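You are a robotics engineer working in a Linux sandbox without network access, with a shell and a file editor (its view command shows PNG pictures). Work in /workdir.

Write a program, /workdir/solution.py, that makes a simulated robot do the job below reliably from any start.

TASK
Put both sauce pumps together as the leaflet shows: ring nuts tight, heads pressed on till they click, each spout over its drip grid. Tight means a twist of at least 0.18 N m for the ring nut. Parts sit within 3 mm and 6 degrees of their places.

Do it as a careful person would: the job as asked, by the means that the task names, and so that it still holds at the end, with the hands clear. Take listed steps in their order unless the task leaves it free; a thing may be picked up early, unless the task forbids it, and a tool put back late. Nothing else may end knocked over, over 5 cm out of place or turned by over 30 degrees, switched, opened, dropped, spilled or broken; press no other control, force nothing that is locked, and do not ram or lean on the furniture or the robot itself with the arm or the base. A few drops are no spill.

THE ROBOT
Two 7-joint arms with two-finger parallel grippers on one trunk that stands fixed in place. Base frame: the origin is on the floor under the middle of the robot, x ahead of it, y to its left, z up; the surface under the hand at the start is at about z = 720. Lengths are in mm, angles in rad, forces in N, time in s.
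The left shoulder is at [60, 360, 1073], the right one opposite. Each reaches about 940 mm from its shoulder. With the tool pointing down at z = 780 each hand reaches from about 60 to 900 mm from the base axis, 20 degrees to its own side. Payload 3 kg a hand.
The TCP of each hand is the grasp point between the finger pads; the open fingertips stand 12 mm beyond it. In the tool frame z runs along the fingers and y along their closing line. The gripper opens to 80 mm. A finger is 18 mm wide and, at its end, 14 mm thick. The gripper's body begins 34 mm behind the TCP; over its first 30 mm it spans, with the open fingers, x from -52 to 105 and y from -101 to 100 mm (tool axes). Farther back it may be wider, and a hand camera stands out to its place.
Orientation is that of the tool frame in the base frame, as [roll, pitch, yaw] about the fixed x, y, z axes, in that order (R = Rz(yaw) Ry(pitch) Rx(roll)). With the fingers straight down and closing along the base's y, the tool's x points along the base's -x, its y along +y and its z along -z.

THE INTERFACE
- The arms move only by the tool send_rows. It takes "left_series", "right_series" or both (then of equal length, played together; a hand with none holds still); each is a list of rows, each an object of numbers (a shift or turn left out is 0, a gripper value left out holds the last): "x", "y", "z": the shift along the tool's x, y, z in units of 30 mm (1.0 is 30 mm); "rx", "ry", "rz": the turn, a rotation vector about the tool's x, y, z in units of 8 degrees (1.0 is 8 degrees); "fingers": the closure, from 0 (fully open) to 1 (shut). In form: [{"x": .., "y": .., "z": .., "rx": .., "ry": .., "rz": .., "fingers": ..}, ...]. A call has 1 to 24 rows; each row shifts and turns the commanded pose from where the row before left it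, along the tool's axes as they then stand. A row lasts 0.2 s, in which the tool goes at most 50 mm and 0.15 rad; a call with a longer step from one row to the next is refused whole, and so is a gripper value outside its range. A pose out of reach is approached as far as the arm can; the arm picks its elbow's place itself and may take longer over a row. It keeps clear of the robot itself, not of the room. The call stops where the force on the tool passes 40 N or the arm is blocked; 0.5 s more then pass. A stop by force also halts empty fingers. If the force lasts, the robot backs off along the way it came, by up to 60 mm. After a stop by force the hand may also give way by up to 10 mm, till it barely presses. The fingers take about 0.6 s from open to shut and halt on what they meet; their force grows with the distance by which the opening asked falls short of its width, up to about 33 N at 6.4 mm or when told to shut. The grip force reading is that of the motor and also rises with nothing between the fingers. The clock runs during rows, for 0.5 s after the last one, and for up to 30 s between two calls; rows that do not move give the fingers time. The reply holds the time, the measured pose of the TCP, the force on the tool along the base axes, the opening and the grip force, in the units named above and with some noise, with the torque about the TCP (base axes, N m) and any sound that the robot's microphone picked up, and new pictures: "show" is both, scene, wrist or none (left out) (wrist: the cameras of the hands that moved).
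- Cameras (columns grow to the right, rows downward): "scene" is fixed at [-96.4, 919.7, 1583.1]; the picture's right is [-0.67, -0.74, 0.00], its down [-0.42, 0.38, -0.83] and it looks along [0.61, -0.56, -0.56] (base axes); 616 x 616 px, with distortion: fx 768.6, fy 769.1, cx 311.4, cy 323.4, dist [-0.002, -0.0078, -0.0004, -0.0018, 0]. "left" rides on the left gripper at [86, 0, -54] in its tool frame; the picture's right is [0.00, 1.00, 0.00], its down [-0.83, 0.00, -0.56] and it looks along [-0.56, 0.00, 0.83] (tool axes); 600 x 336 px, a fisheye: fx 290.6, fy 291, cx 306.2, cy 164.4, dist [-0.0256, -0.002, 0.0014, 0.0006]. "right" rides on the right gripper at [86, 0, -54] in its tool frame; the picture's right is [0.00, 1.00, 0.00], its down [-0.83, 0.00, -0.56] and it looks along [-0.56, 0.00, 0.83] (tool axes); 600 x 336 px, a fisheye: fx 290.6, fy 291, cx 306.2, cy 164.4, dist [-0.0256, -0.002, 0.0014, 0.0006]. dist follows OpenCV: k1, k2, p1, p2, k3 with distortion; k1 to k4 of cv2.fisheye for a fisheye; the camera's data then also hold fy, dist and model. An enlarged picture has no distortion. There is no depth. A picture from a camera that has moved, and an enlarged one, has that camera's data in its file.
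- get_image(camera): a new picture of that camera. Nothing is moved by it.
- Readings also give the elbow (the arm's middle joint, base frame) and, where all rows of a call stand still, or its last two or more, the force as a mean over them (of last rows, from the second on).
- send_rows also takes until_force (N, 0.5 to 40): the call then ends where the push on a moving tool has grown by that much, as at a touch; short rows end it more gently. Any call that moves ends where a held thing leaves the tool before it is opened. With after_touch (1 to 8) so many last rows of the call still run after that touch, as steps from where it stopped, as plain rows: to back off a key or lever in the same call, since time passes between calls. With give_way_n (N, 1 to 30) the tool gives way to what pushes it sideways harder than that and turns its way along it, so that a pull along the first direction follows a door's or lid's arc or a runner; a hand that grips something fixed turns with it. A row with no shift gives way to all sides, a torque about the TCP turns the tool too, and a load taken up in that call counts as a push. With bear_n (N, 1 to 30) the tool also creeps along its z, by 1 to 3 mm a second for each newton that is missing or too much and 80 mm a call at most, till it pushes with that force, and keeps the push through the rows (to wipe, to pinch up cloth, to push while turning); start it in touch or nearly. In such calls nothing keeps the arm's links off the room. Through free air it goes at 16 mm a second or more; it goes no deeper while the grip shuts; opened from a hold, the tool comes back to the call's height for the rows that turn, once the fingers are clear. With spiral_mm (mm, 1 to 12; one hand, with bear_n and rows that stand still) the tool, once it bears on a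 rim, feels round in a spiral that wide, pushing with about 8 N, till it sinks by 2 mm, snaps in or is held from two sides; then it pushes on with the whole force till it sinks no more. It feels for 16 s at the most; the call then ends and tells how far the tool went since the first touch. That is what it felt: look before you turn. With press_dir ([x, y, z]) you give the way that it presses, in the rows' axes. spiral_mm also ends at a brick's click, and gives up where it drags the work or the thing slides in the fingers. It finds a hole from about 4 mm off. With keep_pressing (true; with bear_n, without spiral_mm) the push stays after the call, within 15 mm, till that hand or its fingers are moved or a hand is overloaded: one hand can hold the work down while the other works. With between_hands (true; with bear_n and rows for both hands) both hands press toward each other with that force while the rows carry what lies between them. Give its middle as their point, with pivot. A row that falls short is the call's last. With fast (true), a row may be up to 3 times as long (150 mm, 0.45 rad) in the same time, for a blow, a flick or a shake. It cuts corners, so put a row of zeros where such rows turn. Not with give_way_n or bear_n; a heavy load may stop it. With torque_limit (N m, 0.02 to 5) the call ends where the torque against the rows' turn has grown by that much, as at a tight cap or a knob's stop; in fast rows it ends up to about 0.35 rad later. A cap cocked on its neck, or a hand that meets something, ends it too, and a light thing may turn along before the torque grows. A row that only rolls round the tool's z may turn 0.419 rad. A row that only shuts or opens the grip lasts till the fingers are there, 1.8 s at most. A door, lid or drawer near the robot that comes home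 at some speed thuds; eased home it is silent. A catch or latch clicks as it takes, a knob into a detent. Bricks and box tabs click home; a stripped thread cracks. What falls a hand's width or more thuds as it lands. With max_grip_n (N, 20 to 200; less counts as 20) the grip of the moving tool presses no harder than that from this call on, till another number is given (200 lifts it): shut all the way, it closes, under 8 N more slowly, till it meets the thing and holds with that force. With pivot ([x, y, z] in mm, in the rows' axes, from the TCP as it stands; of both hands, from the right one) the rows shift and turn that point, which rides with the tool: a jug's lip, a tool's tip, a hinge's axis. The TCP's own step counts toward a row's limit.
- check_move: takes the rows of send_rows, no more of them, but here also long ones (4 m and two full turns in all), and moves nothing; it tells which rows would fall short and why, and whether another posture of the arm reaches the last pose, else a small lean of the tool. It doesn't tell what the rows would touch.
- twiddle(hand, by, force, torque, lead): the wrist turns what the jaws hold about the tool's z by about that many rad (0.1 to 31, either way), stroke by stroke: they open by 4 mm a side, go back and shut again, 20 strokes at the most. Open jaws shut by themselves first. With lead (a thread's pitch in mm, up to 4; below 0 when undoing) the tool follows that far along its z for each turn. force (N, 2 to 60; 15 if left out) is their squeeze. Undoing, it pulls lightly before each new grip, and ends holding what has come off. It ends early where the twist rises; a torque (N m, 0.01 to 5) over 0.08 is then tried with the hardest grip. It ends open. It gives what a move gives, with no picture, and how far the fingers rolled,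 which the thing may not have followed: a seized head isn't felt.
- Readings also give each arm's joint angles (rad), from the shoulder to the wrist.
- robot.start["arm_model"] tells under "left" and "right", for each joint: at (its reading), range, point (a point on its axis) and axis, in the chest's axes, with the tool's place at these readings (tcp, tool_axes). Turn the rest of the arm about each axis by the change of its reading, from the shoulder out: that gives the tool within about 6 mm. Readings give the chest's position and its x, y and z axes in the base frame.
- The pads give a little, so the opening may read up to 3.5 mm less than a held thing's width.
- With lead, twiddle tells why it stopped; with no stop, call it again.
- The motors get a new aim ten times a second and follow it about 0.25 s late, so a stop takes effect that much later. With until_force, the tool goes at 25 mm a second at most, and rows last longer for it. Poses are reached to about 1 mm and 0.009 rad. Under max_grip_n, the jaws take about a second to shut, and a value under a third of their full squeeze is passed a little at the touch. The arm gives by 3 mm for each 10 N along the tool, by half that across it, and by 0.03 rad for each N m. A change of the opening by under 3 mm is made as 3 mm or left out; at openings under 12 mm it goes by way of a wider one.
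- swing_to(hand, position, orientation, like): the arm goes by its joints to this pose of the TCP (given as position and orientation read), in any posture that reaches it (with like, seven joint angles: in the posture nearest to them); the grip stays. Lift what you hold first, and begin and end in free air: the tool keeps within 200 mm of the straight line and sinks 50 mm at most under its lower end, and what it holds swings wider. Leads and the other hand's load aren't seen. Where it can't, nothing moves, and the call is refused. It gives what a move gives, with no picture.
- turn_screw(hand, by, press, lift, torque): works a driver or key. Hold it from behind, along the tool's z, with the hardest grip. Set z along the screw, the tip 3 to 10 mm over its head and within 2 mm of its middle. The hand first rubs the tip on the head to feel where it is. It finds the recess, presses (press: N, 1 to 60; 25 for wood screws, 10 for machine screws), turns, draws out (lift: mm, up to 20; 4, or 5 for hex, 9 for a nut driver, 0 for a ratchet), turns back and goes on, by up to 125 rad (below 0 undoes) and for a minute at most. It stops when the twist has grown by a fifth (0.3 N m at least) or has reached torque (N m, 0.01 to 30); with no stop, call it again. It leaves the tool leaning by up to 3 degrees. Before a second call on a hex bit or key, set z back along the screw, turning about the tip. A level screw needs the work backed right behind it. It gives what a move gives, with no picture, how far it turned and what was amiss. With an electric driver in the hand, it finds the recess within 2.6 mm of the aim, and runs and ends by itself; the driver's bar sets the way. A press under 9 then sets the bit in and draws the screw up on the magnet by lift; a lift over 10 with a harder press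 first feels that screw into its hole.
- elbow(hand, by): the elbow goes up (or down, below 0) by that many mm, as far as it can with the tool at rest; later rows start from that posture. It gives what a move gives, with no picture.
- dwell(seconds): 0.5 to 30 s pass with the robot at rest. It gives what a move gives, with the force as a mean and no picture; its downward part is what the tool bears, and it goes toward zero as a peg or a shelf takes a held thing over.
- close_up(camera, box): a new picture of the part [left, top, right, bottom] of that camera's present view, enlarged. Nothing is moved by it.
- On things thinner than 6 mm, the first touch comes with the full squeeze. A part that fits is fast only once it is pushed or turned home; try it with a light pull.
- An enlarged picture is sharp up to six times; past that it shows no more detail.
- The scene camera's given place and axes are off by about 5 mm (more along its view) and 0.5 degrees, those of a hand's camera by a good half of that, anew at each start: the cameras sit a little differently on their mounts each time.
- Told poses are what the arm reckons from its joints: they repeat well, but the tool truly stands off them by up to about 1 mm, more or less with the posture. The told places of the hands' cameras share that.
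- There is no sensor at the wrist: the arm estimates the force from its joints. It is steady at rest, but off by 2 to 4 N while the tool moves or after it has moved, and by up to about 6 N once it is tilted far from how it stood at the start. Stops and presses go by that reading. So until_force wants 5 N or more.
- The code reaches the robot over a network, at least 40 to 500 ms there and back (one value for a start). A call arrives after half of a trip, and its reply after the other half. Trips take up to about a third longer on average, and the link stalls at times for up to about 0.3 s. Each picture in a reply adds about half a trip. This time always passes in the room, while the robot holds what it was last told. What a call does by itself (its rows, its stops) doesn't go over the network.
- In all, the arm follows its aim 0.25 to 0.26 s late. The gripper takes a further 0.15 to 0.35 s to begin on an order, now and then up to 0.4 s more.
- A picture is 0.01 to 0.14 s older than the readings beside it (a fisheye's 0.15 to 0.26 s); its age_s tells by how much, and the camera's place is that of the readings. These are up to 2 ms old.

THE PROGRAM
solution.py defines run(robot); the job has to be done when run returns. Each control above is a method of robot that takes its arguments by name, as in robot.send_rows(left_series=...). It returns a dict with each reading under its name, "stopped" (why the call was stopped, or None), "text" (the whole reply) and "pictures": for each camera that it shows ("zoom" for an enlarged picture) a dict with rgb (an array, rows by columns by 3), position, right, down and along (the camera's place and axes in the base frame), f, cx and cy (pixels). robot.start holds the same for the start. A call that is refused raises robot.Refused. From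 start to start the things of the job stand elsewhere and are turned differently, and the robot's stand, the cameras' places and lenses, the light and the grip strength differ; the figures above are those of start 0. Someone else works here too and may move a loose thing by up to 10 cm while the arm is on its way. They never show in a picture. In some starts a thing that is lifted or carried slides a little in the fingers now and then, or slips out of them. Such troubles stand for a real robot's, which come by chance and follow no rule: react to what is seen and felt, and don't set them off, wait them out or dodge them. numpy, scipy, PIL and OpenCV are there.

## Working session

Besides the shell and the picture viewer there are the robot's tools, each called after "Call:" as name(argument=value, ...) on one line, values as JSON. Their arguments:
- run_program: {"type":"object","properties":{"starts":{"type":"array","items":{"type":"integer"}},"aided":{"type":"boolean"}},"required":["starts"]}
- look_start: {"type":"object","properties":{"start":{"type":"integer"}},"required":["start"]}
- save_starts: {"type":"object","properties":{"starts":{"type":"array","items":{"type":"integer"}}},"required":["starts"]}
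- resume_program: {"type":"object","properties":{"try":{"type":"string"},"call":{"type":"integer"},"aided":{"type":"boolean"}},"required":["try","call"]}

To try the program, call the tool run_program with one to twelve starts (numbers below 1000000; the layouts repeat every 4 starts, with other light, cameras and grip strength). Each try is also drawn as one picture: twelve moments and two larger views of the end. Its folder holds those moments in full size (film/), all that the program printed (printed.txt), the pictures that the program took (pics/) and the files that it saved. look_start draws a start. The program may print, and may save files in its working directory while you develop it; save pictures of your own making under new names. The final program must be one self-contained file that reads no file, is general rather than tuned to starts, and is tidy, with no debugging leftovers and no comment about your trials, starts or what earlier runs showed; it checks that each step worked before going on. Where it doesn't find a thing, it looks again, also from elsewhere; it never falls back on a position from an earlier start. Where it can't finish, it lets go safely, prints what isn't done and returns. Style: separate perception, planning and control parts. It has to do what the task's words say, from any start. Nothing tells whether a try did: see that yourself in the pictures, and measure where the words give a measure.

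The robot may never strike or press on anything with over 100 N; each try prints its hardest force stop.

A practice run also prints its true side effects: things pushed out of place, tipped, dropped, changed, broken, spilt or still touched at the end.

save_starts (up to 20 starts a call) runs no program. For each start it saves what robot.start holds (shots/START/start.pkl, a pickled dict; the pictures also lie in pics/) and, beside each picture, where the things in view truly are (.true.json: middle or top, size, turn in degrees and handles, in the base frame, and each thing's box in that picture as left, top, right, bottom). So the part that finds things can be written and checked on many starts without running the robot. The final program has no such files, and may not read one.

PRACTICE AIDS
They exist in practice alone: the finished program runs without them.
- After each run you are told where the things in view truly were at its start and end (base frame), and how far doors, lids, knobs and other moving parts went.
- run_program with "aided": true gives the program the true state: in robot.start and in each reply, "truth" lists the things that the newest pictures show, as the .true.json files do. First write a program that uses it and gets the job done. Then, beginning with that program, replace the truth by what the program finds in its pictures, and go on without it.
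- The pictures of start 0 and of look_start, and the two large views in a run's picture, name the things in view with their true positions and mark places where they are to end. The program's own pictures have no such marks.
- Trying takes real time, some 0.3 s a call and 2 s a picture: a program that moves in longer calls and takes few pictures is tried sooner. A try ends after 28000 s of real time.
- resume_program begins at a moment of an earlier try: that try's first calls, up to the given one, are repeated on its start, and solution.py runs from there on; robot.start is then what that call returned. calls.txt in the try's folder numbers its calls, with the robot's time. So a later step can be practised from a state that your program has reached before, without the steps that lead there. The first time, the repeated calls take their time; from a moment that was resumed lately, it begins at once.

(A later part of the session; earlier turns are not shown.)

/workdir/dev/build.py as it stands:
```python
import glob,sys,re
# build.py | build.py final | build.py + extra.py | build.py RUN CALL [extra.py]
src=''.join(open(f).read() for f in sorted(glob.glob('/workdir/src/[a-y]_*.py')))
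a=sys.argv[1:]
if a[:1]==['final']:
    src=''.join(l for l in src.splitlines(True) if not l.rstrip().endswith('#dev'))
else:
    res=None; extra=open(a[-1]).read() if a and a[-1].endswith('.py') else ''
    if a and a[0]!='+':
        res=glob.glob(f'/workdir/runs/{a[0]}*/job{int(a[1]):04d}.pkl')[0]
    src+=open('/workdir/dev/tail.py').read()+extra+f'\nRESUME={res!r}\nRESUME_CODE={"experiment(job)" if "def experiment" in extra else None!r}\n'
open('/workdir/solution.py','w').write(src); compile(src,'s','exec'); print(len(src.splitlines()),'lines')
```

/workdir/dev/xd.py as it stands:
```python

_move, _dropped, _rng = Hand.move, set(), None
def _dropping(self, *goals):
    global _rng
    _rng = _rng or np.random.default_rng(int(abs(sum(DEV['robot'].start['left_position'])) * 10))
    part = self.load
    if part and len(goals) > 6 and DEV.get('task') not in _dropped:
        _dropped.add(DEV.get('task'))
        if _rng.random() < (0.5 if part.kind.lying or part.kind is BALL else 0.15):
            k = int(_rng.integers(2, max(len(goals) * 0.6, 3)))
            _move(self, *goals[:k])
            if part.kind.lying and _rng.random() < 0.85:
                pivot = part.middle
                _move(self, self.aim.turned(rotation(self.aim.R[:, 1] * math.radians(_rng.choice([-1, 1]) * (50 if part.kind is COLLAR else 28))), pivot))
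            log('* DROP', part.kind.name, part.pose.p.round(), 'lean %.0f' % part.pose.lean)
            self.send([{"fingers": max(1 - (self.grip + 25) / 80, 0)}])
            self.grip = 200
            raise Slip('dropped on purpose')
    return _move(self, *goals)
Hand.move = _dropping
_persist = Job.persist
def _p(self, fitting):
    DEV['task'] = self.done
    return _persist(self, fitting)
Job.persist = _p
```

```bash
cd /workdir; cat src/e_planning.py
```

```text
# ======================================================================================
# PLANNING 1: the leaflet
# ======================================================================================


@dataclass(eq=False)
class Step:
    """A step of the leaflet. Its heights are those of the part's foot above the station's."""

    name: str
    kinds: dict          # the kind of part for each sauce
    guide: str           # what the part is lined up on
    datum: str           # what its place is checked against
    mouth: float         # where it begins to go in or on
    stop: float          # how far the hand takes it down
    rest: float          # where it ends
    lands: bool = True   # whether it is felt to land at the stop; if not, it is let fall from there
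    fastened: bool = False
    x: float = WELL_X


def either(kind):
    return dict.fromkeys(SAUCE_TINTS, kind)


LEAFLET = [Step("drip grid", either(GRID), "station", "station", 15, 11, 8, lands=False, x=SEAT_X),
           Step("lid", either(LID), "station", "station", 92, 85, 85),
           Step("barrel", either(BARREL), "lid", "lid", 116, 36, 36),
           Step("ball", either(BALL), "barrel", "barrel", 128, 128, 38, lands=False),
           Step("spring", either(SPRING), "barrel", "barrel", 128, 99, 43, lands=False),
           Step("plunger", PLUNGERS, "barrel", "barrel", 128, 96, 93, lands=False),
           Step("ring nut", either(NUT), "plunger", "lid", 171, 114, 106.5, fastened=True),
           Step("collar", either(COLLAR), "plunger", "ring nut", 171, 132.5, 132.5),
           Step("head", HEADS, "plunger", "ring nut", 171, 165.5, 157.5, fastened=True)]


class Pump:
    """One side of the station, with the colour of its sauce and the parts fitted there so far."""

    def __init__(self, station, side, tint):
        self.side, self.tint, self.parts = side, tint, {"station": station}

    def seat(self, step, height):
        return np.array([step.x, self.side * WELL_Y, height])

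    def pose(self, step, height, base):
        """The pose of a step's part at a height, facing the station's front, reckoned from a part that is fitted."""
        turn = base.pose.R if base.kind is STATION else self.parts["station"].pose.R
        return Pose(base.pose.p + turn @ (self.seat(step, height) - base.seat), turn @ about("z", 180))


# ======================================================================================
# PLANNING 2: reach, clearance, grasps, viewpoints and places to hand a part over
# ======================================================================================

FINGER_PLAY = 5.0
YAW_STEP = 10
TRANSFER_COST = 4.0
FITTING_CARE = 1.5
SWING_SAG = 65.0
CARRY_GAP, CARRY_HEIGHT = 20.0, 30.0
WRIST_RADIUS = 55.0
BETWEEN_ARMS = (640, 0)


def tool_rotation(yaw, tilt):
    """Fingers down; a positive tilt points them along the yaw and lowers the camera."""
    return about("z", yaw) @ about("y", -tilt) @ np.diag([-1.0, 1.0, -1.0])


def placed(points, positions, rotations):
    """The points of a body at each of many poses."""
    return np.matmul(points.astype(np.float32), rotations.astype(np.float32).transpose(0, 2, 1)) + positions[:, None]


class Arm:
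    """Where an arm reaches and in which posture, from the robot's model of it."""

    def __init__(self, start, side):
        model = start["arm_model"][side]
        joints = np.array(model["point"], float)
        hand, spindle = model["tcp"] - joints[5], np.array(model["axis"][6])
        self.sign = 1 if side == "left" else -1
        self.shoulder = start["chest position"] + joints[1] @ np.array(start["chest axes"])
        self.upper, self.fore = np.linalg.norm(joints[3] - joints[1]), np.linalg.norm(joints[5] - joints[3])
        self.length, self.offset = abs(hand @ spindle), np.linalg.norm(np.cross(hand, spindle))
        self.ranges = np.degrees(model["range"])

    def wrist(self, positions, rotations):
        """The wrist's place from the shoulder, and the last joint's angle (degrees)."""
        axis, back = rotations[..., 2], -rotations[..., 0]
        flange = positions - self.length * axis - self.shoulder
        outward = unit(flange - (flange * axis).sum(-1, keepdims=True) * axis)
        twist = self.sign * np.degrees(np.arctan2((np.cross(back, outward) * axis).sum(-1), (back * outward).sum(-1)))
        middle = self.ranges[6].mean()
        return flange - self.offset * outward, middle + wrap(twist - middle)

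    def underside(self, positions, rotations):
        """For each of many poses, points under the wrist and the end of the forearm."""
        wrist = self.wrist(positions, rotations)[0]
        across = unit(np.cross(rotations[..., 2], wrist))
        points = [wrist + side * across - back * unit(wrist) for side in range(-90, 91, 30) for back in (-30, 10, 50, 110)]
        return self.shoulder + np.stack(points, -2) - WRIST_RADIUS * UP

    def slack(self, positions, rotations):
        """How far (mm) the arm is from being stretched straight."""
        return self.upper + self.fore - np.linalg.norm(self.wrist(positions, rotations)[0], axis=-1)

    def joints(self, positions, rotations):
        """Joint angles (degrees) near those that reach the poses with the elbow up."""
        wrist, twist = self.wrist(positions, rotations)
        distance = np.linalg.norm(wrist, axis=-1)
        span = np.clip(distance, abs(self.upper - self.fore) + 1, self.upper + self.fore - 1)
        at_shoulder = np.arccos((self.upper ** 2 + span ** 2 - self.fore ** 2) / (2 * self.upper * span))
        at_elbow = np.arccos((self.upper ** 2 + self.fore ** 2 - span ** 2) / (2 * self.upper * self.fore))
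        lean = np.arccos(wrist[..., 2] / distance) - at_shoulder - 0.255
        bend = math.pi - at_elbow + 0.467
        tilt = np.arctan2((rotations[..., 2] * unit(wrist * [1, 1, 0])).sum(-1), -rotations[..., 2, 2])
        heading, none = -self.sign * np.arctan2(wrist[..., 1], wrist[..., 0]), np.zeros_like(lean)
        return np.degrees(np.stack([heading, lean, none, bend, none, math.pi - lean - bend - tilt, np.radians(twist)], -1))

    def strain(self, positions, rotations, rise=0.0):
        """The cost of tool poses, and of rising from them; infinite beyond reach."""
        slack = np.minimum(self.slack(positions, rotations), self.slack(positions + rise * UP, rotations))
        joints = self.joints(positions, rotations)
        spare = np.minimum(joints - self.ranges[:, 0], self.ranges[:, 1] - joints)[..., 5:].min(-1)
        cost = (20 / np.maximum(slack, 1)) ** 2 + (joints[..., 6] / 130) ** 2 + (12 / np.maximum(spare, 1)) ** 2
        return np.where((slack > 4) & (spare > 10), cost, np.inf)

    def within_reach(self, pose):
        """The pose, drawn in towards the shoulder as far as needed."""
        while self.slack(pose.p, pose.R) < 4:
            pose = pose.shifted(2 * unit((self.shoulder - pose.p) * [1, 1, 0]))
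        return pose

    def halfway(self, start, end):
        """An upright pose between two others, on the way round that the last joint has to take."""
        twist = np.mean([self.wrist(pose.p, pose.R)[1] for pose in (start, end)])
        poses = [Pose((start.p + end.p) / 2 + 40 * UP, tool_rotation(yaw, 0)) for yaw in range(0, 360, YAW_STEP)]
        return self.within_reach(min(poses, key=lambda pose: abs(self.wrist(pose.p, pose.R)[1] - twist)))


class Relief:
    """Distances from whatever stands on the bench, each thing taken as solid from its top down."""

    LAYER, LAYERS, FAR = 2.0, 120, 60

    def __init__(self, scene, *without):
        self.base, self.heights = scene.height, scene.heights(scene.bodies(*without), scene.ground)
        self.top = self.base + self.heights[self.heights > scene.ground].max(initial=CLUTTER_HEIGHT)
        self.mishaps = scene.mishaps

    def distances(self):
        """Layer by layer, the distances sideways and in any direction."""
        beside, around = [], []
        for layer in range(self.LAYERS):
            free = (self.heights <= layer * self.LAYER).astype(np.uint8)
            gaps = (cv2.distanceTransform(free, cv2.DIST_L2, 3) - 0.5) * MAP_CELL
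            beside.append(np.clip(gaps, 0, self.FAR if layer else 0).astype(np.uint8))
            around.append(np.minimum(beside[-1], around[-1] + int(self.LAYER)) if layer else beside[-1])
        return np.array(beside), np.array(around)

    def clearance(self, points, sideways=False):
        """The smallest distance of each row of points."""
        layers = np.clip((points[..., 2] - self.base) / self.LAYER + 0.45, 0, self.LAYERS - 1).astype(np.int32)
        return self.distances[0 if sideways else 1][(layers, *map_cells(points))].min(-1).astype(float)

    def crowding(self, arm, positions, rotations, opening):
        """The cost of hand poses for their nearness to things; infinite if they would touch."""
        fingers = self.clearance(placed(finger_shape(round(opening)).skin(6.0), positions, rotations), sideways=True)
        palm = self.clearance(placed(PALM.skin(11.0), positions, rotations))
        wrist = self.clearance(arm.underside(positions, rotations))
        cost = sum((wanted / np.maximum(gap, 0.1)) ** 2 for gap, wanted in ((fingers, 5), (palm, 10), (wrist, 25)))
        return np.where((fingers >= 2) & (palm >= 4) & (wrist >= 15), cost, np.inf)

    def hiding(self, point, eyes):
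        """For each eye, how much (0 to 1) the things round a point stand in the way of seeing it."""
        rays = point + unit(eyes - point)[:, None] * np.arange(24, 130, 4)[:, None]
        return np.clip(1 - self.clearance(rays) / 15, 0, 1)

    def reserve(self, points):
        """Marks the mat under and round the points as taken."""
        taken = np.zeros(MAP_SIZE, bool)
        taken[map_cells(points)] = True
        self.heights[ndimage.binary_dilation(taken, iterations=12) & (self.heights <= 0)] = 0.5


class Grasps:
    """The ways to hold a kind of part, as tool poses in its frame, in rows of one yaw each."""

    def __init__(self, kind):
        self.kind, flat = kind, len(kind.widths) > 1
        self.yaw_step = 90 if flat else YAW_STEP
        yaws, tilts = np.arange(0, 360, self.yaw_step), [*range(-60, 61, 5)] + [-90, -75, 75, 90] * bool(kind.lying)
        ways = list(itertools.product(yaws, tilts, (0, -5, 5, -10, 10) if flat else (0, -4, 4, -7, 7, -10, 10)))
        self.rows, self.tilts = len(yaws), np.array([tilt for _, tilt, _ in ways])
        self.widths = np.array([kind.widths[yaw // 90 % len(kind.widths)] for yaw, _, _ in ways])
        self.rotations = np.array([tool_rotation(yaw, tilt) for yaw, tilt, _ in ways])
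        self.positions = np.array([about("z", yaw)[:, 0] * offset for yaw, _, offset in ways])
        lean = np.radians(np.abs(self.tilts))
        self.positions[:, 2] = kind.floor + FINGERTIP * np.cos(lean) + kind.ledge * np.sin(lean)
        self.costs = (self.tilts / 30) ** 2 + np.array([(offset / (10 if flat else 7)) ** 2 for _, _, offset in ways])
        shortfall = np.array([-offset * np.sign(tilt) for _, tilt, offset in ways])
        self.costs[(shortfall < 0) | (shortfall > 4 + np.abs(self.tilts) * (0.4 if flat else 0.1))] = np.inf
        for width in kind.widths:
            hand = np.vstack([finger_shape(round(width + 2 * play)).skin(8.0) for play in (2, FINGER_PLAY)] + [PALM.skin(20.0)])
            hand = hand[np.linalg.norm(hand, axis=1) < 130]
            which = np.flatnonzero(np.isfinite(self.costs) & (self.widths == width))
            touching = kind.shape.distance(placed(hand, self.positions[which], self.rotations[which])).min(1) < 1.5
            self.costs[which[touching]] = np.inf

    @staticmethod
    @functools.lru_cache(maxsize=None)
    def of(kind):
        return Grasps(kind)

    def pose(self, index):
        return Pose(self.positions[index], self.rotations[index])

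    def site_costs(self, arm, pose, relief, wanted=True):
        """The cost of each grasp with the part at this pose."""
        pose = pose.at_height(max(pose.p[2], relief.base))
        positions, rotations = pose.apply(self.positions), pose.R @ self.rotations
        allowed = np.isfinite(self.costs) & wanted & (rotations[:, 2, 2] < -0.45)
        costs = np.where(allowed, arm.strain(positions, rotations, rise=90), np.inf)
        for width in self.kind.widths:
            which = np.flatnonzero(np.isfinite(costs) & (self.widths == width))
            costs[which] += relief.crowding(arm, positions[which], rotations[which], width + 2 * FINGER_PLAY)
            costs[which] += 4 * relief.hiding(Part(self.kind, pose).crown, positions[which] + rotations[which] @ LENS)
        for mishap in relief.mishaps:
            near = np.linalg.norm(positions - mishap.p, axis=1) < 40
            costs += 4 * near * np.exp((np.einsum("nij,ij->n", rotations, mishap.R) - 3) / 0.15)
        return costs

    def blindness(self):
        """The cost of each grasp for having what is under the part at the picture's border, or behind the part."""
        lenses = self.positions + self.rotations @ LENS
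        sights = np.einsum("ni,nij->nj", -8 * UP - lenses, self.rotations)
        angles = np.degrees(np.arctan2(-sights[:, 0], sights[:, 2]))
        aside = np.hypot(lenses[:, 0], lenses[:, 1]) - self.kind.shape.skin()[:, 1].max()
        return (np.maximum(20 - angles, 0) / 4) ** 2 + (np.maximum(35 - aside, 0) / 10) ** 2

    def fitting_costs(self, arm, goal, relief):
        """The cost of each grasp with the part at its goal, over the whole stroke if it is screwed down there."""
        costs = FITTING_CARE * self.site_costs(arm, goal.pose, relief).reshape(self.rows, -1)
        costs = np.max([np.roll(costs, turn, 0) for turn in range(self.kind.stroke // self.yaw_step + 1)], axis=0).ravel()
        return costs + self.blindness()

    def turns(self):
        """By how many rows the part can be turned and look the same."""
        return range(0, self.rows, max(self.kind.period // self.yaw_step, 1))

    def best_turn(self, costs):
        """For each grasp, the least of the costs over the turns that leave the part looking the same."""
        rolled = np.array([np.roll(costs.reshape(self.rows, -1), -turn, 0).ravel() for turn in self.turns()])
        return rolled.min(0), np.array(self.turns())[rolled.argmin(0)] * self.yaw_step


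def depth_of_grasp(part, tool):
    """How far below a part's top the fingertips are."""
    return part.crown[2] - tool.apply(finger_shape(round(part.kind.widths[0])).skin(10.0))[:, 2].min()


# A goal is where a part is to go, with the fitted parts that the hand need not avoid there.
Goal = namedtuple("Goal", "pose passed")
Transfer = namedtuple("Transfer", "cost hand part grasp width goal")


def plan_transfer(hand, part, source_costs, goal, goal_costs):
    """The best way for a hand to take a part to a goal, given what each grasp costs at either end."""
    grasps = Grasps.of(part.kind)
    goal_costs, turns = grasps.best_turn(goal_costs)
    costs = source_costs + goal_costs + grasps.costs
    best = int(costs.argmin())
    return Transfer(costs[best], hand, part, grasps.pose(best), grasps.widths[best], goal @ Pose(R=about("z", turns[best])))


def plan_to_spot(hand, part, costs, spot, relief):
    """The best transfer between a spot on the mat and a place where the grasps have these costs."""
    grasps = Grasps.of(part.kind)
    wanted = np.isfinite(grasps.best_turn(costs)[0])
    return plan_transfer(hand, part, costs, spot, grasps.site_costs(hand.arm, spot, relief, wanted))


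def cheapest(transfers):
    return min(transfers, key=lambda transfer: transfer.cost)


def route_cost(route):
    return sum(transfer.cost for transfer in route) + TRANSFER_COST * (len(route) - 1)


def free_spots(kind, relief, count, stance=Pose()):
    """Poses on the bare mat with room for a part in that stance, spread out; roomy ones between the arms come first."""
    skin, spots = stance.apply(kind.shape.skin(5.0)), []
    borne = ndimage.distance_transform_edt(relief.heights == 0) * MAP_CELL > 8 + 0.12 * kind.shape.extent
    flat = ndimage.distance_transform_edt(relief.heights <= 0) * MAP_CELL > 3
    places = map_points(relief.base).reshape(*MAP_SIZE, 3)[::2, ::2][borne[::2, ::2]]
    for yaw in (150, 180, 210) if stance.lean else range(0, kind.period, 15) if kind.period else [0]:
        turned = skin @ about("z", yaw).T
        foot = turned[skin[:, 2] < 0.5][::3]
        left = places[flat[map_cells(places[:, None] + foot)].all(1)]
        room = relief.clearance(left[:, None] + turned[::4] + 2 * UP, sideways=True)
        worth = np.minimum(room, 45) - 0.05 * np.linalg.norm(left[:, :2] - BETWEEN_ARMS, axis=1)
        pose = Pose(R=about("z", yaw)) @ stance
        spots += [(value, pose.shifted(place)) for value, place, gap in zip(worth, left, room) if gap >= 4]
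    chosen = []
    for _, spot in best_first(spots):
        if len(chosen) < count and all(spot.distance(other) > 25 for other in chosen):
            chosen.append(spot)
    return chosen


def plan_route(hands, part, goal, relief):
    """The transfers that take a part to its goal: one, or two with a new grip on the mat between them."""
    grasps = Grasps.of(part.kind)
    sources = {hand: grasps.site_costs(hand.arm, part.pose, relief) for hand in hands}
    arrivals = {hand: grasps.fitting_costs(hand.arm, goal, relief) for hand in hands}
    route = [cheapest(plan_transfer(hand, part, sources[hand], goal.pose, arrivals[hand]) for hand in hands)]
    finisher = min(hands, key=lambda hand: arrivals[hand].min())
    least = min((costs + grasps.costs).min() for costs in sources.values()) + (arrivals[finisher] + grasps.costs).min()
    if least + TRANSFER_COST + 1 < route_cost(route):
        for spot in free_spots(part.kind, relief, 12):
            first = cheapest(plan_to_spot(hand, part, sources[hand], spot, relief) for hand in hands)
            if first.cost + TRANSFER_COST < route_cost(route):
                second = plan_to_spot(finisher, part, arrivals[finisher], spot, relief)
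                route = min(route, [first, second], key=route_cost)
    return route


def plan_any_route(hands, part, goal, relief):
    """A route that, if need be, begins by laying a toppled part down with its top towards the robot."""
    route = plan_route(hands, part, goal, relief)
    if route_cost(route) > 8 * TRANSFER_COST and not part.upright:
        sources = {hand: Grasps.of(part.kind).site_costs(hand.arm, part.pose, relief) for hand in hands}
        for spot in free_spots(part.kind, relief, 3, part.kind.stances[-1]):
            first = cheapest(plan_to_spot(hand, part, sources[hand], spot, relief) for hand in hands)
            if first.cost < route_cost(route):
                route = min(route, [first] + plan_route(hands, Part(part.kind, spot), goal, relief), key=route_cost)
    return route


def plan_aside(hands, scene, neighbour, route):
    """A transfer that sets a part down out of the way of a route."""
    grasps, relief = Grasps.of(neighbour.kind), Relief(scene, neighbour)
    for transfer in route:
        relief.reserve(transfer.goal.apply(transfer.part.shape.skin(5.0)))
        for pose in (transfer.part.pose, transfer.goal):
            tool = pose @ transfer.grasp
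            limb = np.vstack([tool.apply(PALM.skin(11.0)), transfer.hand.arm.underside(tool.p, tool.R) - 30 * UP])
            relief.reserve(limb[limb[:, 2] < neighbour.crown[2] + 15])
    sources = {hand: grasps.site_costs(hand.arm, neighbour.pose, relief) for hand in hands}
    return min((plan_to_spot(hand, neighbour, sources[hand], spot, relief)
                for spot in free_spots(neighbour.kind, relief, 6) for hand in hands), key=lambda t: t.cost, default=None)


def plan_move(hands, scene, part, goal):
    """The transfers that take a part to its goal, after any that set hindering neighbours aside.

    Their cost is infinite if there is no way."""
    route = plan_any_route(hands, part, goal, Relief(scene, part, *goal.passed))
    loose = [other for other in scene.parts if other is not part and not other.fitted and not other.kind.stand]
    loose.sort(key=lambda other: min(other.pose.distance(part.pose), other.pose.distance(goal.pose)))
    for group in [[other] for other in loose[:5]] + [loose[:2], loose[:4]]:
        if route_cost(route) > (3 + len(group)) * TRANSFER_COST:
            freed = plan_any_route(hands, part, goal, Relief(scene, part, *group, *goal.passed))
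            if route_cost(freed) + len(group) * (TRANSFER_COST + 1) < route_cost(route):
                asides = [plan_aside(hands, scene, neighbour, freed) for neighbour in group]
                route = min(route, asides + freed, key=route_cost) if all(asides) else route
    return route


def hand_cost(hand, tool, relief):
    """The cost of one pose of a hand that is about to let go."""
    return float(hand.arm.strain(tool.p, tool.R, rise=60) + relief.crowding(hand.arm, tool.p[None], tool.R[None], hand.gape)[0])


def plan_put_back(hand, scene, origin):
    """Where to stand the load as it now lies in the hand: where it came from, or on a free spot."""
    kind, relief = hand.load.kind, Relief(scene, hand.load)
    spots = [origin] + ([] if kind.stand else free_spots(kind, relief, 6))
    goals = [spot @ Pose(R=about("z", yaw)) for spot in spots for yaw in range(0, 360, kind.period or 20)]
    return min(goals, key=lambda goal: hand_cost(hand, hand.holding(goal), relief) + goal.distance(origin) / 100
               + goal.angle(origin) / 100)


@functools.lru_cache(maxsize=None)
def looking_poses():
    """Tool poses about a point that have it in the camera's picture, with the directions and lengths of their sight."""
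    positions, rotations, sights, spans = [], [], [], []
    for yaw, tilt in itertools.product(range(0, 360, YAW_STEP), range(-40, 21, 10)):
        turn = tool_rotation(yaw, tilt)
        for angle, span in itertools.product(np.radians([20, 30, 40]), (150, 190, 240, 300, 380)):
            sight = turn @ [-math.sin(angle), 0, math.cos(angle)]
            positions.append(-span * sight - turn @ LENS)
            rotations.append(turn)
            sights.append(sight)
            spans.append(span)
    return np.array(positions), np.array(rotations), np.array(sights), np.array(spans)


def plan_look(arm, point, relief, like, slant=30.0, span=190, avoid=(), hang=FINGERTIP):
    """A tool pose near the rotation like that sees a point from about that slant and span, unlike the sights to avoid."""
    offsets, rotations, sights, spans = looking_poses()
    positions = point + offsets
    slants = np.degrees(np.arccos(np.minimum(-sights[:, 2], 1)))
    turn = np.degrees(np.arccos(np.clip((np.einsum("nij,ij->n", rotations, like) - 1) / 2, -1, 1)))
    costs = arm.strain(positions, rotations) + (np.log(spans / span) / 0.4) ** 2 + turn / 30
    costs += ((slants - slant) / (3 + slant / 2)) ** 2
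    for sight in avoid:
        costs += 25 * np.exp((sights @ sight - 1) / 0.08)
    costs[positions[:, 2] - hang < relief.base + TALLEST_PART + 10] = np.inf
    best = np.argsort(costs)[:400]
    hand = np.vstack([finger_shape(round(FULL_OPENING)).skin(10.0), PALM.skin(20.0)])
    room = relief.clearance(placed(hand, positions[best], rotations[best]) - (hang - FINGERTIP) * UP)
    room = np.minimum(room, relief.clearance(arm.underside(positions[best], rotations[best])))
    surface = np.append(point[:2], max(point[2], relief.base + relief.heights[map_cells(point)]))
    costs = costs[best] + np.where(room < 20, np.inf, 0) + 12 * relief.hiding(surface, surface - sights[best])
    index = best[costs.argmin()]
    return Pose(positions[index], rotations[index]) if np.isfinite(costs.min()) else None


def sweep(start, end, turn, bow):
    """Poses from start to end that turn by so many degrees about the upright and bow sideways by so many millimetres."""
    unturned, side = end.turned(about("z", -turn), end.p), np.cross(UP, unit((end.p - start.p) * [1, 1, 0]))
    count = math.ceil(max((start.distance(end) + abs(bow)) / 24, (abs(turn) + start.angle(unturned)) / 6, 1))
    poses = [(share, start.towards(unturned, share)) for share in np.linspace(0, 1, count + 1)]
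    return [pose.turned(about("z", share * turn), pose.p).shifted(4 * share * (1 - share) * bow * side) for share, pose in poses]


def plan_carry(arm, relief, start, end, points):
    """The poses by which a loaded hand that fills the points keeps low over the mat on its way; none if it cannot."""
    tops = ndimage.maximum_filter(relief.heights, int(2 * CARRY_GAP / MAP_CELL) + 1)
    least, ways = relief.base + np.maximum(tops + CARRY_GAP, CARRY_HEIGHT), [(np.inf, [])]
    turn = wrap(end.yaw - start.yaw)
    for turn, bow in itertools.product((turn, turn - math.copysign(360, turn)), (0, -60, 60, -120, 120)):
        poses = sweep(start, end, turn, bow)
        positions, rotations = np.array([pose.p for pose in poses]), np.array([pose.R for pose in poses])
        cloud = np.hstack([placed(points, positions, rotations), arm.underside(positions, rotations)])
        heights = positions[:, 2] + (least[map_cells(cloud)] - cloud[..., 2]).max(1)
        heights[[0, -1]] = np.maximum(heights[[0, -1]], [start.p[2], end.p[2]])
        apart = np.abs(np.subtract.outer(*[np.arange(len(poses))] * 2))
        positions[:, 2] = (heights - 25 * np.maximum(apart - 1, 0)).max(1)
        jumps = np.abs(np.diff(arm.wrist(positions, rotations)[1])).max() > 30
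        if np.isfinite(arm.strain(positions, rotations)).all() and not jumps:
            cost = positions[:, 2].mean() + 2 * len(poses) + 100 * (relief.heights[map_cells(positions)] < 0).mean()
            ways.append((cost, [Pose(*pose) for pose in zip(positions, rotations)] + [end]))
    return min(ways, key=lambda way: way[0])[1]


def plan_way(arm, relief, start, end, points):
    """The two poses between which a hand that fills the points has to swing on its way; none if it can go straight."""
    poses = [start.towards(end, share) for share in np.linspace(0, 1, 12)]
    cloud = np.array([pose.apply(points) for pose in poses])
    if start.distance(end) < 200 and start.angle(end) < 50:
        room = relief.clearance(cloud)
        if room.min() >= min(15, max(min(room[0], room[-1]) - 1, 4)):
            return []
    height = relief.top + SWING_SAG + max(pose.p[2] - held[:, 2].min() for pose, held in zip(poses, cloud))
    return [arm.within_reach(pose.raised(max(height - pose.p[2], 0))) for pose in (start, end)]
```

```bash
cd /workdir; cat src/f_control.py src/g_bench.py
```

```text
# ======================================================================================
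# CONTROL 1: one hand
# ======================================================================================

ROWS_PER_CALL, SHIFT_UNIT, TURN_UNIT = 24, 30.0, math.radians(8)
TOUCH_FORCE, FULL_GRIP = 7.0, 200


class Setback(Exception):
    """Something has not gone as planned, and the step has to be taken up anew."""


class Slip(Setback):
    """The load has left the fingers."""


class Refusal(Setback):
    """The robot has refused a call."""


def row_between(start, end):
    step = start.inverse() @ end
    values = np.r_[step.p / SHIFT_UNIT, rotation_vector(step.R) / TURN_UNIT]
    return dict(zip(("x", "y", "z", "rx", "ry", "rz"), values.tolist()))


class Hand:
    """An arm with its gripper, its camera and the part that it holds (load, at hold in the tool's frame).

    pose is where the tool is read to be, aim where it is reckoned to have been sent; gape is how far the
    fingers were last opened, grip how far apart they were when they last shut."""

    def __init__(self, robot, side):
        self.robot, self.side, self.arm = robot, side, Arm(robot.start, side)
        self.load, self.hold, self.parked, self.clicked = None, None, False, False
        self.read(robot.start)
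        self.aim, self.gape, self.grip = self.pose, FULL_OPENING, 0.0
        picture = robot.start["pictures"][side]
        told = self.pose.inverse() @ camera_pose(picture)
        self.lens, self.mount = Pose(LENS, told.R), Pose(told.p - LENS)
        self.focal, self.centre = picture["f"], np.array([picture["cx"], picture["cy"]])
        self.frame = np.array(np.shape(picture["rgb"])[1::-1])

    def read(self, reply):
        position, orientation, self.opening, force, moment = (
            reply[f"{self.side}_{name}"] for name in ("position", "orientation", "grip_width", "contact_force", "moment"))
        self.pose = Pose(position, Rotation.from_euler("xyz", orientation).as_matrix())
        self.force, self.moment = np.array(force), np.array(moment)
        self.clicked |= any(sound in reply["text"].partition("heard")[2] for sound in ("snap", "click"))
        if self.load:
            self.load.pose = self.pose @ self.hold

    @property
    def slipped(self):
        """Whether the load has left the fingers."""
        return self.load is not None and self.opening < self.grip - 4

    def order(self, control, **arguments):
        """Calls one of the robot's motions and returns why it was stopped, if it was."""
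        try:
            reply = control(**arguments)
        except self.robot.Refused as refusal:
            raise Refusal(f"the {self.side} arm refused a move: {refusal}") from refusal
        had_slipped = self.slipped
        self.read(reply)
        if self.slipped and not had_slipped:
            self.aim = self.pose
            raise Slip(f"the {self.load.kind.name} slipped out of the fingers")
        return reply["stopped"]

    def send(self, rows, **options):
        return self.order(self.robot.send_rows, **{self.side + "_series": rows}, **options)

    def follow(self, poses, **options):
        """Takes the tool through the poses, a row for each."""
        for first in range(0, len(poses), ROWS_PER_CALL):
            leg = [self.aim] + poses[first:first + ROWS_PER_CALL]
            stopped = self.send([row_between(start, end) for start, end in zip(leg, leg[1:])], **options)
            drifted = stopped or options or self.pose.distance(leg[-1]) > 3
            self.aim = self.pose if drifted else leg[-1].towards(self.pose, 0.35)
            if stopped:
                return stopped
        return None

    def glide(self, goals, step=30.0, **options):
        """Goes straight from pose to pose, by up to that many millimetres a row."""
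        poses = []
        for start, end in zip([self.aim] + goals, goals):
            count = math.ceil(max(start.distance(end) / step, start.angle(end) / 6.5, 1))
            poses += [start.towards(end, (row + 1) / count) for row in range(count)]
        return self.follow(poses, **options)

    def move(self, *goals):
        """Goes straight from pose to pose through free air."""
        if self.glide(list(goals), 36):
            raise Setback(f"the {self.side} hand met something on its way")

    def trim(self, goal, tolerance=0.6):
        """Goes to a pose and corrects what the arm's friction leaves over, unless the tool bears on something."""
        free = self.force
        for _ in range(3):
            off = self.pose.distance(goal) > tolerance or self.pose.angle(goal) > 0.6 * tolerance
            if off and np.linalg.norm(self.force - free) < TOUCH_FORCE:
                self.move(goal)
        if self.pose.distance(goal) > 4 or self.pose.angle(goal) > 3:
            raise Setback(f"the {self.side} hand does not get where it is sent")

    def feel(self, goal, step=2.0, force=TOUCH_FORCE):
        """Creeps towards a pose and returns whether it touched something."""
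        return bool(self.glide([goal], step, until_force=force))

    def press(self, force, rows=1, **options):
        """Bears straight down with that force."""
        self.send([{}] * rows, bear_n=force, press_dir=(-self.pose.R[2]).tolist(), **options)
        self.aim = self.pose

    def orbit(self, start, end, centre, pace, **options):
        """Goes from one pose to another round the upright through centre, by so many degrees a row."""
        turn = wrap(end.yaw - start.yaw)
        shares = np.linspace(0, 1, math.ceil(abs(turn) / pace - 0.01) + 1)[1:]
        return self.follow([start.turned(about("z", share * turn), centre) for share in shares], **options)

    def swing(self, goal, splits=2):
        """Goes by the joints to a pose, in the arm's best posture; in halves, if they find no way there at once."""
        self.parked, like = False, np.radians(self.arm.joints(goal.p, goal.R)).tolist()
        try:
            stopped = self.order(self.robot.swing_to, hand=self.side, position=goal.p.tolist(), like=like,
                                 orientation=Rotation.from_matrix(goal.R).as_euler("xyz").tolist())
        except Refusal:
            if not splits:
                return self.move(goal)
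            self.swing(self.arm.halfway(self.pose, goal), splits - 1)
            return self.swing(goal, splits - 1)
        self.aim = self.pose if stopped else goal
        if stopped:
            raise Setback(f"the {self.side} hand met something on its way")

    def settle(self):
        for _ in range(4):
            before = self.pose
            self.send([{}])
            if self.pose.distance(before) < 0.25:
                return

    def open(self, gape):
        self.load, self.gape = None, min(gape, FULL_OPENING)
        if abs(self.opening - self.gape) > 1.5:
            self.send([{"fingers": 1 - self.gape / FULL_OPENING}])

    def shut(self, width, force=FULL_GRIP):
        """Grips something of that width."""
        self.send([{"fingers": 1.0}], max_grip_n=force)
        self.grip = self.opening
        if abs(self.grip - width + 1) > 3.5:
            raise Setback(f"the {self.side} fingers shut to {self.grip:.0f} mm on a part of {width:.0f} mm")

    def carry(self, part):
        """Takes note of where the part lies in the hand."""
        self.load, self.hold = part, self.pose.inverse() @ part.pose

    def holding(self, pose):
        """The tool's pose that has the load at this pose."""
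        return pose @ self.hold.inverse()

    def outline(self):
        """Points on the hand and its load, in the tool's frame."""
        points = [finger_shape(round(self.opening)).skin(10.0), PALM.skin(20.0)]
        return np.vstack(points + ([self.hold.apply(self.load.shape.skin(8.0))] if self.load else []))

    def photograph(self, points=None):
        """An enlarged view of the points, or of the whole middle of the camera's picture."""
        self.settle()
        middle, half = self.frame / 2, self.frame[1] / 2
        if points is not None:
            local = (self.pose @ self.mount @ self.lens).local(points)
            angles = np.arctan2(np.linalg.norm(local[:, :2], axis=1), local[:, 2])
            pixels = np.clip(self.centre + self.focal * angles[:, None] * unit(local[:, :2]), 0, self.frame)
            half = min(max(np.ptp(pixels, axis=0).max() / 2 + 8, self.frame[0] / 12), half)
            middle = np.clip((pixels.min(0) + pixels.max(0)) / 2, half, self.frame - half)
        reply = self.robot.close_up(camera=self.side, box=[int(edge) for edge in (*(middle - half), *(middle + half))])
        return View(reply["pictures"]["zoom"], self.pose, self.opening, self.mount)


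# ======================================================================================
# CONTROL 2: looking at, taking and bringing things
# ======================================================================================

REST_PLACE = np.array([430.0, 450.0, 1060.0])
SURVEY = {"right": [((740, -100, 730), 400, 0, -10), ((770, 90, 750), 400, 30, 12), ((740, -60, 730), 400, -25, 5)],
          "left": [((730, 30, 740), 400, -20, 0), ((780, 190, 770), 350, 35, 18), ((760, 190, 750), 380, 0, -14),
                   ((780, 220, 770), 350, -45, 8), ((750, 470, 730), 400, 0, -10), ((750, 470, 730), 400, 28, 8)]}
SURVEY_TURNS = (0, 30, -30)


class Bench:
    """Both hands at work on the scene. origin is where the last part was picked up, target the tool's pose
    for the work in hand."""

    def __init__(self, robot):
        self.hands, self.scene = [Hand(robot, "right"), Hand(robot, "left")], Scene()
        self.origin = self.target = None

    def go(self, hand, goal):
        """Takes a hand to a pose, over whatever stands between."""
        if self.scene.ground is None:
            return hand.swing(goal)
        trip, hand.parked = (hand.arm, Relief(self.scene, hand.load), hand.pose, goal, hand.outline()), False
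        way = plan_carry(*trip) if hand.load else []
        note("carry", len(way), np.array([hand.load and (pose @ hand.hold).p[2] - self.scene.height for pose in way[::3]]).round()) if hand.load else 0  #dev
        if way:
            return hand.move(*way)
        way = plan_way(*trip)
        if way:
            if hand.pose.distance(way[0]) > 3:
                hand.move(way[0])
            hand.swing(way[1])
        if hand.pose.distance(goal) > 3 or not way:
            hand.move(goal)

    def park(self, hand):
        if not hand.parked:
            self.go(hand, Pose(REST_PLACE * [1, hand.arm.sign, 1], tool_rotation(0, 0)))
            hand.parked = True

    def travel(self, hand, goal):
        """Takes a hand to a pose with the other one out of the way."""
        self.park(self.hands[hand is self.hands[0]])
        self.go(hand, goal)

    def look_at(self, hand, point, like=None, **wishes):
        """Brings a hand to where its camera sees the point."""
        pose = plan_look(hand.arm, point, Relief(self.scene, hand.load), hand.pose.R if like is None else like, **wishes)
        if pose is None:
            raise Setback(f"the {hand.side} camera has no way to look at a part")
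        self.travel(hand, pose)

    def look_round(self, hand, turn):
        """Views of the hand's share of the bench, from a series of poses turned by so many degrees."""
        views = []
        for point, span, yaw, tilt in SURVEY[hand.side]:
            attitude = tool_rotation(yaw + turn, tilt)
            self.travel(hand, Pose(point - attitude @ (LENS + span * hand.lens.axis), attitude))
            views.append(hand.photograph())
        return views

    def survey(self):
        """Looks the bench over with both cameras till everything is found, and returns the last views."""
        for turn in SURVEY_TURNS:
            views = []
            for hand in self.hands:
                own = self.look_round(hand, turn)
                if not turn:
                    align_on_fingers(own, hand.opening)
                views += own
            self.scene.discover(views, [(hand.mount, Pose(hand.mount.p)) for hand in self.hands])
            note("survey", [kind.name for kind, _ in self.scene.missing()], self.scene.height, views)  #dev
            if not self.scene.missing():
                break
        return views

    def seek(self):
        """Looks for what is missing: from several sides where it was last seen, then over the whole bench."""
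        scene, views = self.scene, []
        near, scene.last_seen = scene.last_seen, None
        while near is not None and scene.missing() and len(views) < 4:
            hand = min(self.hands, key=lambda hand: np.linalg.norm(near - hand.arm.shoulder) + 60 * hand.parked)
            self.look_at(hand, near, span=340, avoid=[unit(near - view.camera.p) for view in views])
            views.append(hand.photograph())
            if len(views) > 1:
                scene.add_missing(views, near[:2] - 130, near[:2] + 130)
        for turn in SURVEY_TURNS:
            if scene.missing():
                scene.add_missing([view for hand in self.hands for view in self.look_round(hand, turn)], *scene.area)

    def confirm(self, part, view, reach):
        """Corrects a standing part's pose from a view, if it is within reach of where it is thought to be."""
        before = part.pose
        score = find_standing(part, view, self.scene.bodies(), reach)
        note("confirm", part, view, self.scene.bodies(), before, score)  #dev
        if score < part.kind.sure - 0.1:
            self.scene.forget(part)
            raise Setback(f"the {part.kind.name} is not where it was")

    def take(self, transfer):
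        """Picks a part up."""
        hand, part = transfer.hand, transfer.part
        self.target = part.pose @ transfer.grasp
        self.look_at(hand, part.middle, self.target.R, span=240)
        self.confirm(part, hand.photograph(), 5)
        hand.open(transfer.width + 2 * FINGER_PLAY)
        rise = depth_of_grasp(part, part.pose @ transfer.grasp) + 20
        self.travel(hand, (part.pose @ transfer.grasp).raised(rise))
        self.confirm(part, hand.photograph(part.outline()), 3)
        grasp = part.pose @ transfer.grasp
        hand.trim(grasp.raised(rise - 10), 1.0)
        try:
            if hand.feel(grasp, 4.0):
                raise Setback(f"the fingers met something beside the {part.kind.name}")
            hand.trim(grasp, 0.8)
            hand.shut(transfer.width)
        except Setback:
            self.scene.forget(part)
            raise
        hand.carry(part)
        hand.hold, self.origin = hand.hold.shifted([0, -hand.hold.p[1], 0]), part.pose
        hand.move(hand.pose.raised(30))

    def check_load(self, hand, view, reach):
        """Corrects where the load lies in the hand, if the view shows enough of it."""
        part = hand.load
        if view.exposure(part, self.scene.bodies()) > 0.3:
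            before = part.pose  #dev
            score = find_in_hand(part, view, self.scene.bodies(part), reach)
            note("in hand", part, view, self.scene.bodies(), before, score)  #dev
            hand.carry(part)

    def let_go(self, hand, part):
        """Opens the fingers a little and draws them up clear of the part."""
        hand.open(hand.gape)
        hand.move(hand.pose.raised(max(depth_of_grasp(part, hand.pose), 10) + 25))

    def set_down(self, hand, spot):
        """Stands the load on a spot."""
        part, self.target = hand.load, hand.holding(spot)
        self.travel(hand, hand.holding(spot.raised(25)))
        self.check_load(hand, hand.photograph(part.outline()), 9)
        hand.trim(hand.holding(spot.raised(6)), 0.7)
        hand.feel(hand.holding(spot.raised(-4)), 1.0)
        self.let_go(hand, part)
        part.pose = spot
        self.confirm(part, hand.photograph(part.outline()), 5)

    def fetch(self, kind, goal):
        """Takes up a part of that kind in a way that suits the goal, and returns that transfer."""
        for _ in range(8):
            routes = [plan_move(self.hands, self.scene, part, goal) for part in self.scene.loose(kind)]
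            if not routes:
                raise Setback(f"no {kind.name} is to be seen")
            route = min(routes, key=route_cost)
            note("route", route)  #dev
            if not np.isfinite(route_cost(route)):
                break
            self.take(route[0])
            if len(route) == 1:
                return route[0]
            self.set_down(route[0].hand, route[0].goal)
        raise Setback(f"there is no way to bring the {kind.name} to its place")

    def free_hands(self):
        """Draws the hands up out of the work and puts back what they hold."""
        for hand in self.hands:
            if hand.slipped:
                self.scene.forget(hand.load)
            if hand.slipped or not hand.load:
                hand.open(hand.gape)
            rise = min(Relief(self.scene, hand.load).top + 10 - hand.pose.apply(hand.outline())[:, 2].min(), 100)
            if rise > 0:
                hand.move(hand.arm.within_reach(hand.pose.raised(rise)))
            if hand.load:
                self.set_down(hand, plan_put_back(hand, self.scene, self.origin))
```

```bash
cd /workdir; cat src/h_job.py
```

```text
# ======================================================================================
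# CONTROL 3: fitting a part
# ======================================================================================

CLUTCH_GRIP, TIGHT_TORQUE, STOP_TORQUE = 20, 0.25, 0.38
LEAST_TURN, TEST_TURN, MOST_STROKES = 800, 24, 26


class Fitting:
    """One step of the leaflet on one pump, from fetching the part to checking its place."""

    def __init__(self, bench, pump, step):
        self.bench, self.scene, self.pump, self.step = bench, bench.scene, pump, step
        self.guide, self.fast, self.turned = pump.parts[step.guide], False, 0
        self.hand = self.part = self.transfer = self.spin = self.landing = None

    def carry_out(self):
        if self.step.name in self.pump.parts:
            self.take_hold_again()
        elif not self.bring():
            return self.check()
        self.fasten()
        self.bench.let_go(self.hand, self.part)
        self.check()

    def bring(self):
        """Brings the part to its stop, and returns whether it is still held; it may have fallen the last of the way."""
        self.fetch()
        try:
            self.line_up()
            self.insert()
        except Slip:
            if np.linalg.norm((self.part.pose.p - self.place(0, self.guide).p)[:2]) > 15:
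                raise
            self.hand.open(self.hand.gape)
            self.part.pose = self.place(self.step.stop, self.guide)
        held, self.hand.load, self.landing = self.hand.load is not None, None, self.part.pose @ self.transfer.grasp
        self.part.pose, self.part.seat = self.place(self.step.rest, self.guide), self.pump.seat(self.step, self.step.rest)
        self.pump.parts[self.step.name] = self.part
        return held

    def place(self, height, base):
        return self.pump.pose(self.step, height, base) @ self.spin

    def over(self, height):
        """The tool's pose that has the load on its way in, at that height."""
        return self.hand.holding(self.place(height, self.guide))

    def fetch(self):
        passed = [self.guide] if self.step.guide == "plunger" else []
        goal = Goal(self.pump.pose(self.step, self.step.stop, self.guide), passed)
        self.transfer = self.bench.fetch(self.step.kinds[self.pump.tint], goal)
        self.hand, self.part, self.spin = self.transfer.hand, self.transfer.part, goal.pose.inverse() @ self.transfer.goal
        self.bench.target, self.fast, self.turned = self.transfer.goal @ self.transfer.grasp, not self.step.fastened, 0

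    def see_guide(self, view, reach):
        """Corrects the guide's place from a view, and returns whether that shows it."""
        pose, score = refit(self.guide, view, self.scene, reach)
        note("guide", Part(self.guide.kind, pose), view, self.scene.bodies(self.guide), self.guide.pose, score, "exposure %.2f" % view.exposure(self.guide, self.scene.bodies()))  #dev
        if score > GOOD_MATCH:
            self.scene.put(self.guide, pose.at_height(self.guide.pose.p[2]))
        return score > GOOD_MATCH

    def line_up(self):
        """Brings the part over its way in, seeing both in the same pictures from ever nearer."""
        hand, mouth, seen = self.hand, self.step.mouth, False
        self.bench.travel(hand, self.over(mouth + 70))
        for gap in (70, 38, 8):
            hand.trim(self.over(mouth + gap), 1.2 if gap < 70 else 3)
            both = np.vstack([self.part.outline(), self.guide.outline(self.guide.shape.height - 30)])
            view = hand.photograph(None if gap == 70 or self.guide is self.scene.station else both)
            self.bench.check_load(hand, view, 9 if gap == 70 else 6)
            seen |= self.see_guide(view, 2 if seen else 6)
            if gap < 70 and not seen:
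                self.scene.forget(self.scene.station)
                raise Setback(f"the {self.guide.kind.name} does not show where it should")
            self.check_room()
        hand.trim(self.over(mouth + 3))

    def check_room(self):
        """Makes sure that the hand can still take the part to its stop, if that has slid in the fingers."""
        slide, passed = self.hand.hold @ self.transfer.grasp, [self.guide] * (self.step.guide == "plunger")
        if slide.distance(Pose()) > 3 or slide.angle(Pose()) > 4:
            if hand_cost(self.hand, self.over(self.step.stop), Relief(self.scene, self.part, *passed)) == np.inf:
                raise Setback(f"the {self.part.kind.name} has slid too far in the fingers")

    def lower(self):
        """Lowers the part, slowly where it may touch, and returns whether it got to its stop."""
        hand, step = self.hand, self.step
        legs = [(step.mouth - 6, 1.0), (step.stop + 5, 3.0)] if step.mouth - step.stop > 12 else []
        legs.append((step.stop - 5 * step.lands, 1.0))
        touched = any(hand.feel(self.over(height), pace) for height, pace in legs if self.over(height).p[2] < hand.pose.p[2])
        if not touched and hand.pose.p[2] > self.over(step.stop + 1).p[2]:
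            touched = hand.feel(self.over(step.stop), 1.0)
        short = hand.pose.p[2] - self.over(step.stop).p[2]
        note("lowered", step.name, touched, "short %.1f" % short, hand.force)  #dev
        return short < (3.5 if step.lands else 1.5)

    def insert(self):
        """Takes the part down to its stop, feeling round for the way in if it catches."""
        if not self.lower():
            self.hand.press(8, spiral_mm=3)
            self.scene.put(self.guide, self.guide.pose.shifted((self.hand.pose.p - self.over(0).p) * [1, 1, 0]))
            if not self.lower():
                raise Setback(f"the {self.part.kind.name} does not go to its place")

    def take_hold_again(self):
        """Grips the part once more as it was gripped when it landed."""
        self.hand.open(self.transfer.width + 2 * FINGER_PLAY)
        self.bench.travel(self.hand, self.landing.raised(50))
        self.hand.trim(self.landing.raised(35))
        if self.hand.feel(self.landing.raised(-2), 3.0):
            raise Setback(f"the fingers met something beside the {self.part.kind.name}")
        self.hand.shut(self.transfer.width)

    def fasten(self):
        if self.part.kind is NUT:
            self.screw_down()
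        elif self.part.kind in HEADS.values():
            self.press_on()

    def screw_down(self):
        """Turns the nut down with a light grip, which slips before the thread is strained.

        Once the nut seems tight, slow turns with the full grip have to bear that out."""
        hand, centre, start, signs = self.hand, self.part.pose.p, self.landing, 0
        hand.press(5, rows=3)
        for stroke in range(MOST_STROKES):
            new_signs = self.twist(centre, TEST_TURN, 1) if signs else self.twist(centre, NUT.stroke, 6)
            signs = signs + new_signs if new_signs and self.turned > LEAST_TURN else 0
            self.fast = signs >= 4
            if self.fast:
                return
            hand.orbit(start.turned(about("z", wrap(hand.pose.yaw - start.yaw)), centre), start, centre, 6)
            if not stroke:
                start = self.deepest(start)
            hand.trim(start, 0.9)
            hand.shut(self.transfer.width, FULL_GRIP if signs else CLUTCH_GRIP)
        raise Setback("the ring nut does not come tight")

    def deepest(self, pose):
        """The pose, lowered till the open hand's palm nearly touches the plunger's stem."""
        self.hand.feel(pose.raised(-6), 0.5)
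        note("deepest", self.hand.pose.p[2] - self.scene.height, pose.p[2] - self.scene.height)  #dev
        return pose.at_height(self.hand.pose.p[2] + 0.4)

    def twist(self, centre, turn, pace):
        """Turns the nut on and lets it go. Returns 2 if its torque stopped the hand, 1 if that was high, else 0."""
        hand, start = self.hand, self.hand.aim
        stopped = hand.orbit(start, start.turned(about("z", -turn), centre), centre, pace, torque_limit=STOP_TORQUE)
        self.turned, torque = self.turned + turn, hand.moment[2]
        hand.open(hand.gape)
        note("twist", turn, "%.2f - %.2f" % (torque, hand.moment[2]))  #dev
        return 2 if stopped else int(torque - hand.moment[2] > TIGHT_TORQUE)

    def press_on(self):
        """Turns the spout to the front and presses the head ever harder, till it clicks."""
        hand, error = self.hand, wrap(self.place(0, self.guide).yaw - self.part.pose.yaw)
        if abs(error) > 2:
            hand.move(hand.pose.turned(about("z", error), self.part.pose.p))
        hand.clicked = self.fast
        for force in (12, 18, 24, 30, 30):
            if not hand.clicked:
                hand.press(force, rows=5)
        if not hand.clicked:
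            hand.glide([hand.pose.raised(-10)], 0.5)
        note("clicked", hand.clicked, hand.pose.p[2] - self.landing.p[2])  #dev
        hand.press(3, rows=3)
        self.fast = hand.clicked
        if not self.fast:
            raise Setback("the head does not click")

    def review(self, view):
        """Whether a view shows the part, and whether at its place, measured from the datum in the same picture."""
        part, known = self.part, self.pump.parts[self.step.datum]
        datum = Part(known.kind, known.pose)
        datum.seat, (datum.pose, score) = known.seat, refit(known, view, self.scene, 6)
        note("datum", datum, view, self.scene.bodies(known), known.pose, score)  #dev
        if known is self.scene.station and score > 0.75:
            self.scene.put(known, datum.pose.at_height(known.pose.p[2]))
        place = self.place(self.step.rest, datum if score > GOOD_MATCH else known)
        if part.kind in (BALL, SPRING):
            seen = score > GOOD_MATCH and (holds_ball(datum, view) if part.kind is BALL else holds_spring(datum, place, view))
            return seen, seen
        score = find_near(part, place, view, self.scene.bodies())
        note("review", part, view, self.scene.bodies(), place, score)  #dev
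        return score > GOOD_MATCH, score > FIRM_MATCH and sits_at(part, place, view)

    def check(self):
        """Looks at the part, from several sides if need be. If it is amiss, the step is set up to be done again."""
        hand, part, datum, sights, found = self.hand, self.part, self.pump.parts[self.step.datum], [], None
        inside = part.kind in (BALL, SPRING)
        for span in (190, 150, 240):
            if inside:
                self.bench.look_at(hand, datum.pose.apply(80 * UP), slant=10 * (part.kind is SPRING), span=span - 40)
            else:
                self.bench.look_at(hand, part.middle, slant=45, span=span + 50 * (datum.kind is STATION), avoid=sights)
            shown = datum.outline(80) if inside else np.vstack([part.outline(), datum.outline(datum.shape.height - 30)])
            view = hand.photograph(None if datum.kind is STATION else shown)
            seen, right = self.review(view)
            found, part.pose = part.pose if seen else found, self.place(self.step.rest, self.guide)
            if right and self.fast:
                return
            sights.append(unit(part.middle - view.camera.p))
        part.pose = found or part.pose
        if not found or not self.step.fastened:
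            del self.pump.parts[self.step.name]
            part.seat = None
        if not found:
            self.scene.forget(part)
        raise Setback(f"the {part.kind.name} is not seen at its place")


# ======================================================================================
# THE JOB
# ======================================================================================

ATTEMPTS = 8


class Job:
    """The leaflet's steps in their order, each on both pumps."""

    def __init__(self, robot):
        self.bench, self.pumps, self.done = Bench(robot), [], 0

    def find_pumps(self):
        views, scene = self.bench.survey(), self.bench.scene
        if scene.station is None:
            raise Setback("the sauce station is nowhere to be seen")
        self.pumps = [Pump(scene.station, side, scene.label_tint(views, side)) for side in (1, -1)]

    def tasks(self):
        return [(step, pump) for step in LEAFLET for pump in self.pumps]

    def persist(self, fitting):
        """Carries a step out, taking it up anew after each setback."""
        self.bench.scene.mishaps = []
        for attempt in range(ATTEMPTS):
            try:
                if attempt:
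                    self.bench.free_hands()
                    self.bench.seek()
                return fitting.carry_out()
            except Setback as setback:
                note("SETBACK", setback)  #dev
                if self.bench.target and not isinstance(setback, Slip):
                    self.bench.scene.mishaps.append(self.bench.target)
                print(f"{fitting.step.name} of the {fitting.pump.tint} pump: {setback}")
        raise Setback(f"the {fitting.step.name} could not be fitted")

    def work(self):
        if not self.pumps:
            self.find_pumps()
        for step, pump in self.tasks()[self.done:]:
            checkpoint(self)  #dev
            self.persist(Fitting(self.bench, pump, step))
            self.done += 1
        checkpoint(self)  #dev

    def withdraw(self):
        """Lets go of everything and takes the hands clear."""
        if self.done < len(self.tasks()):
            self.bench.free_hands()
        for hand in self.bench.hands:
            self.bench.park(hand)


def run(robot):
    job = Job(robot)
    for phase in (job.work, job.withdraw):
        try:
            phase()
        except Setback as setback:
            print(f"Stopped: {setback}.")
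    left = [f"{step.name} of the {pump.tint} pump" for step, pump in job.tasks()[job.done:]] if job.pumps else ["everything"]
    print("Not done: " + ", ".join(left) if left else "Both pumps are put together.")
```

```bash
cd /workdir; cp -r src src_v3; python3 dev/build.py + dev/xd.py
```

```text
2328 lines
```

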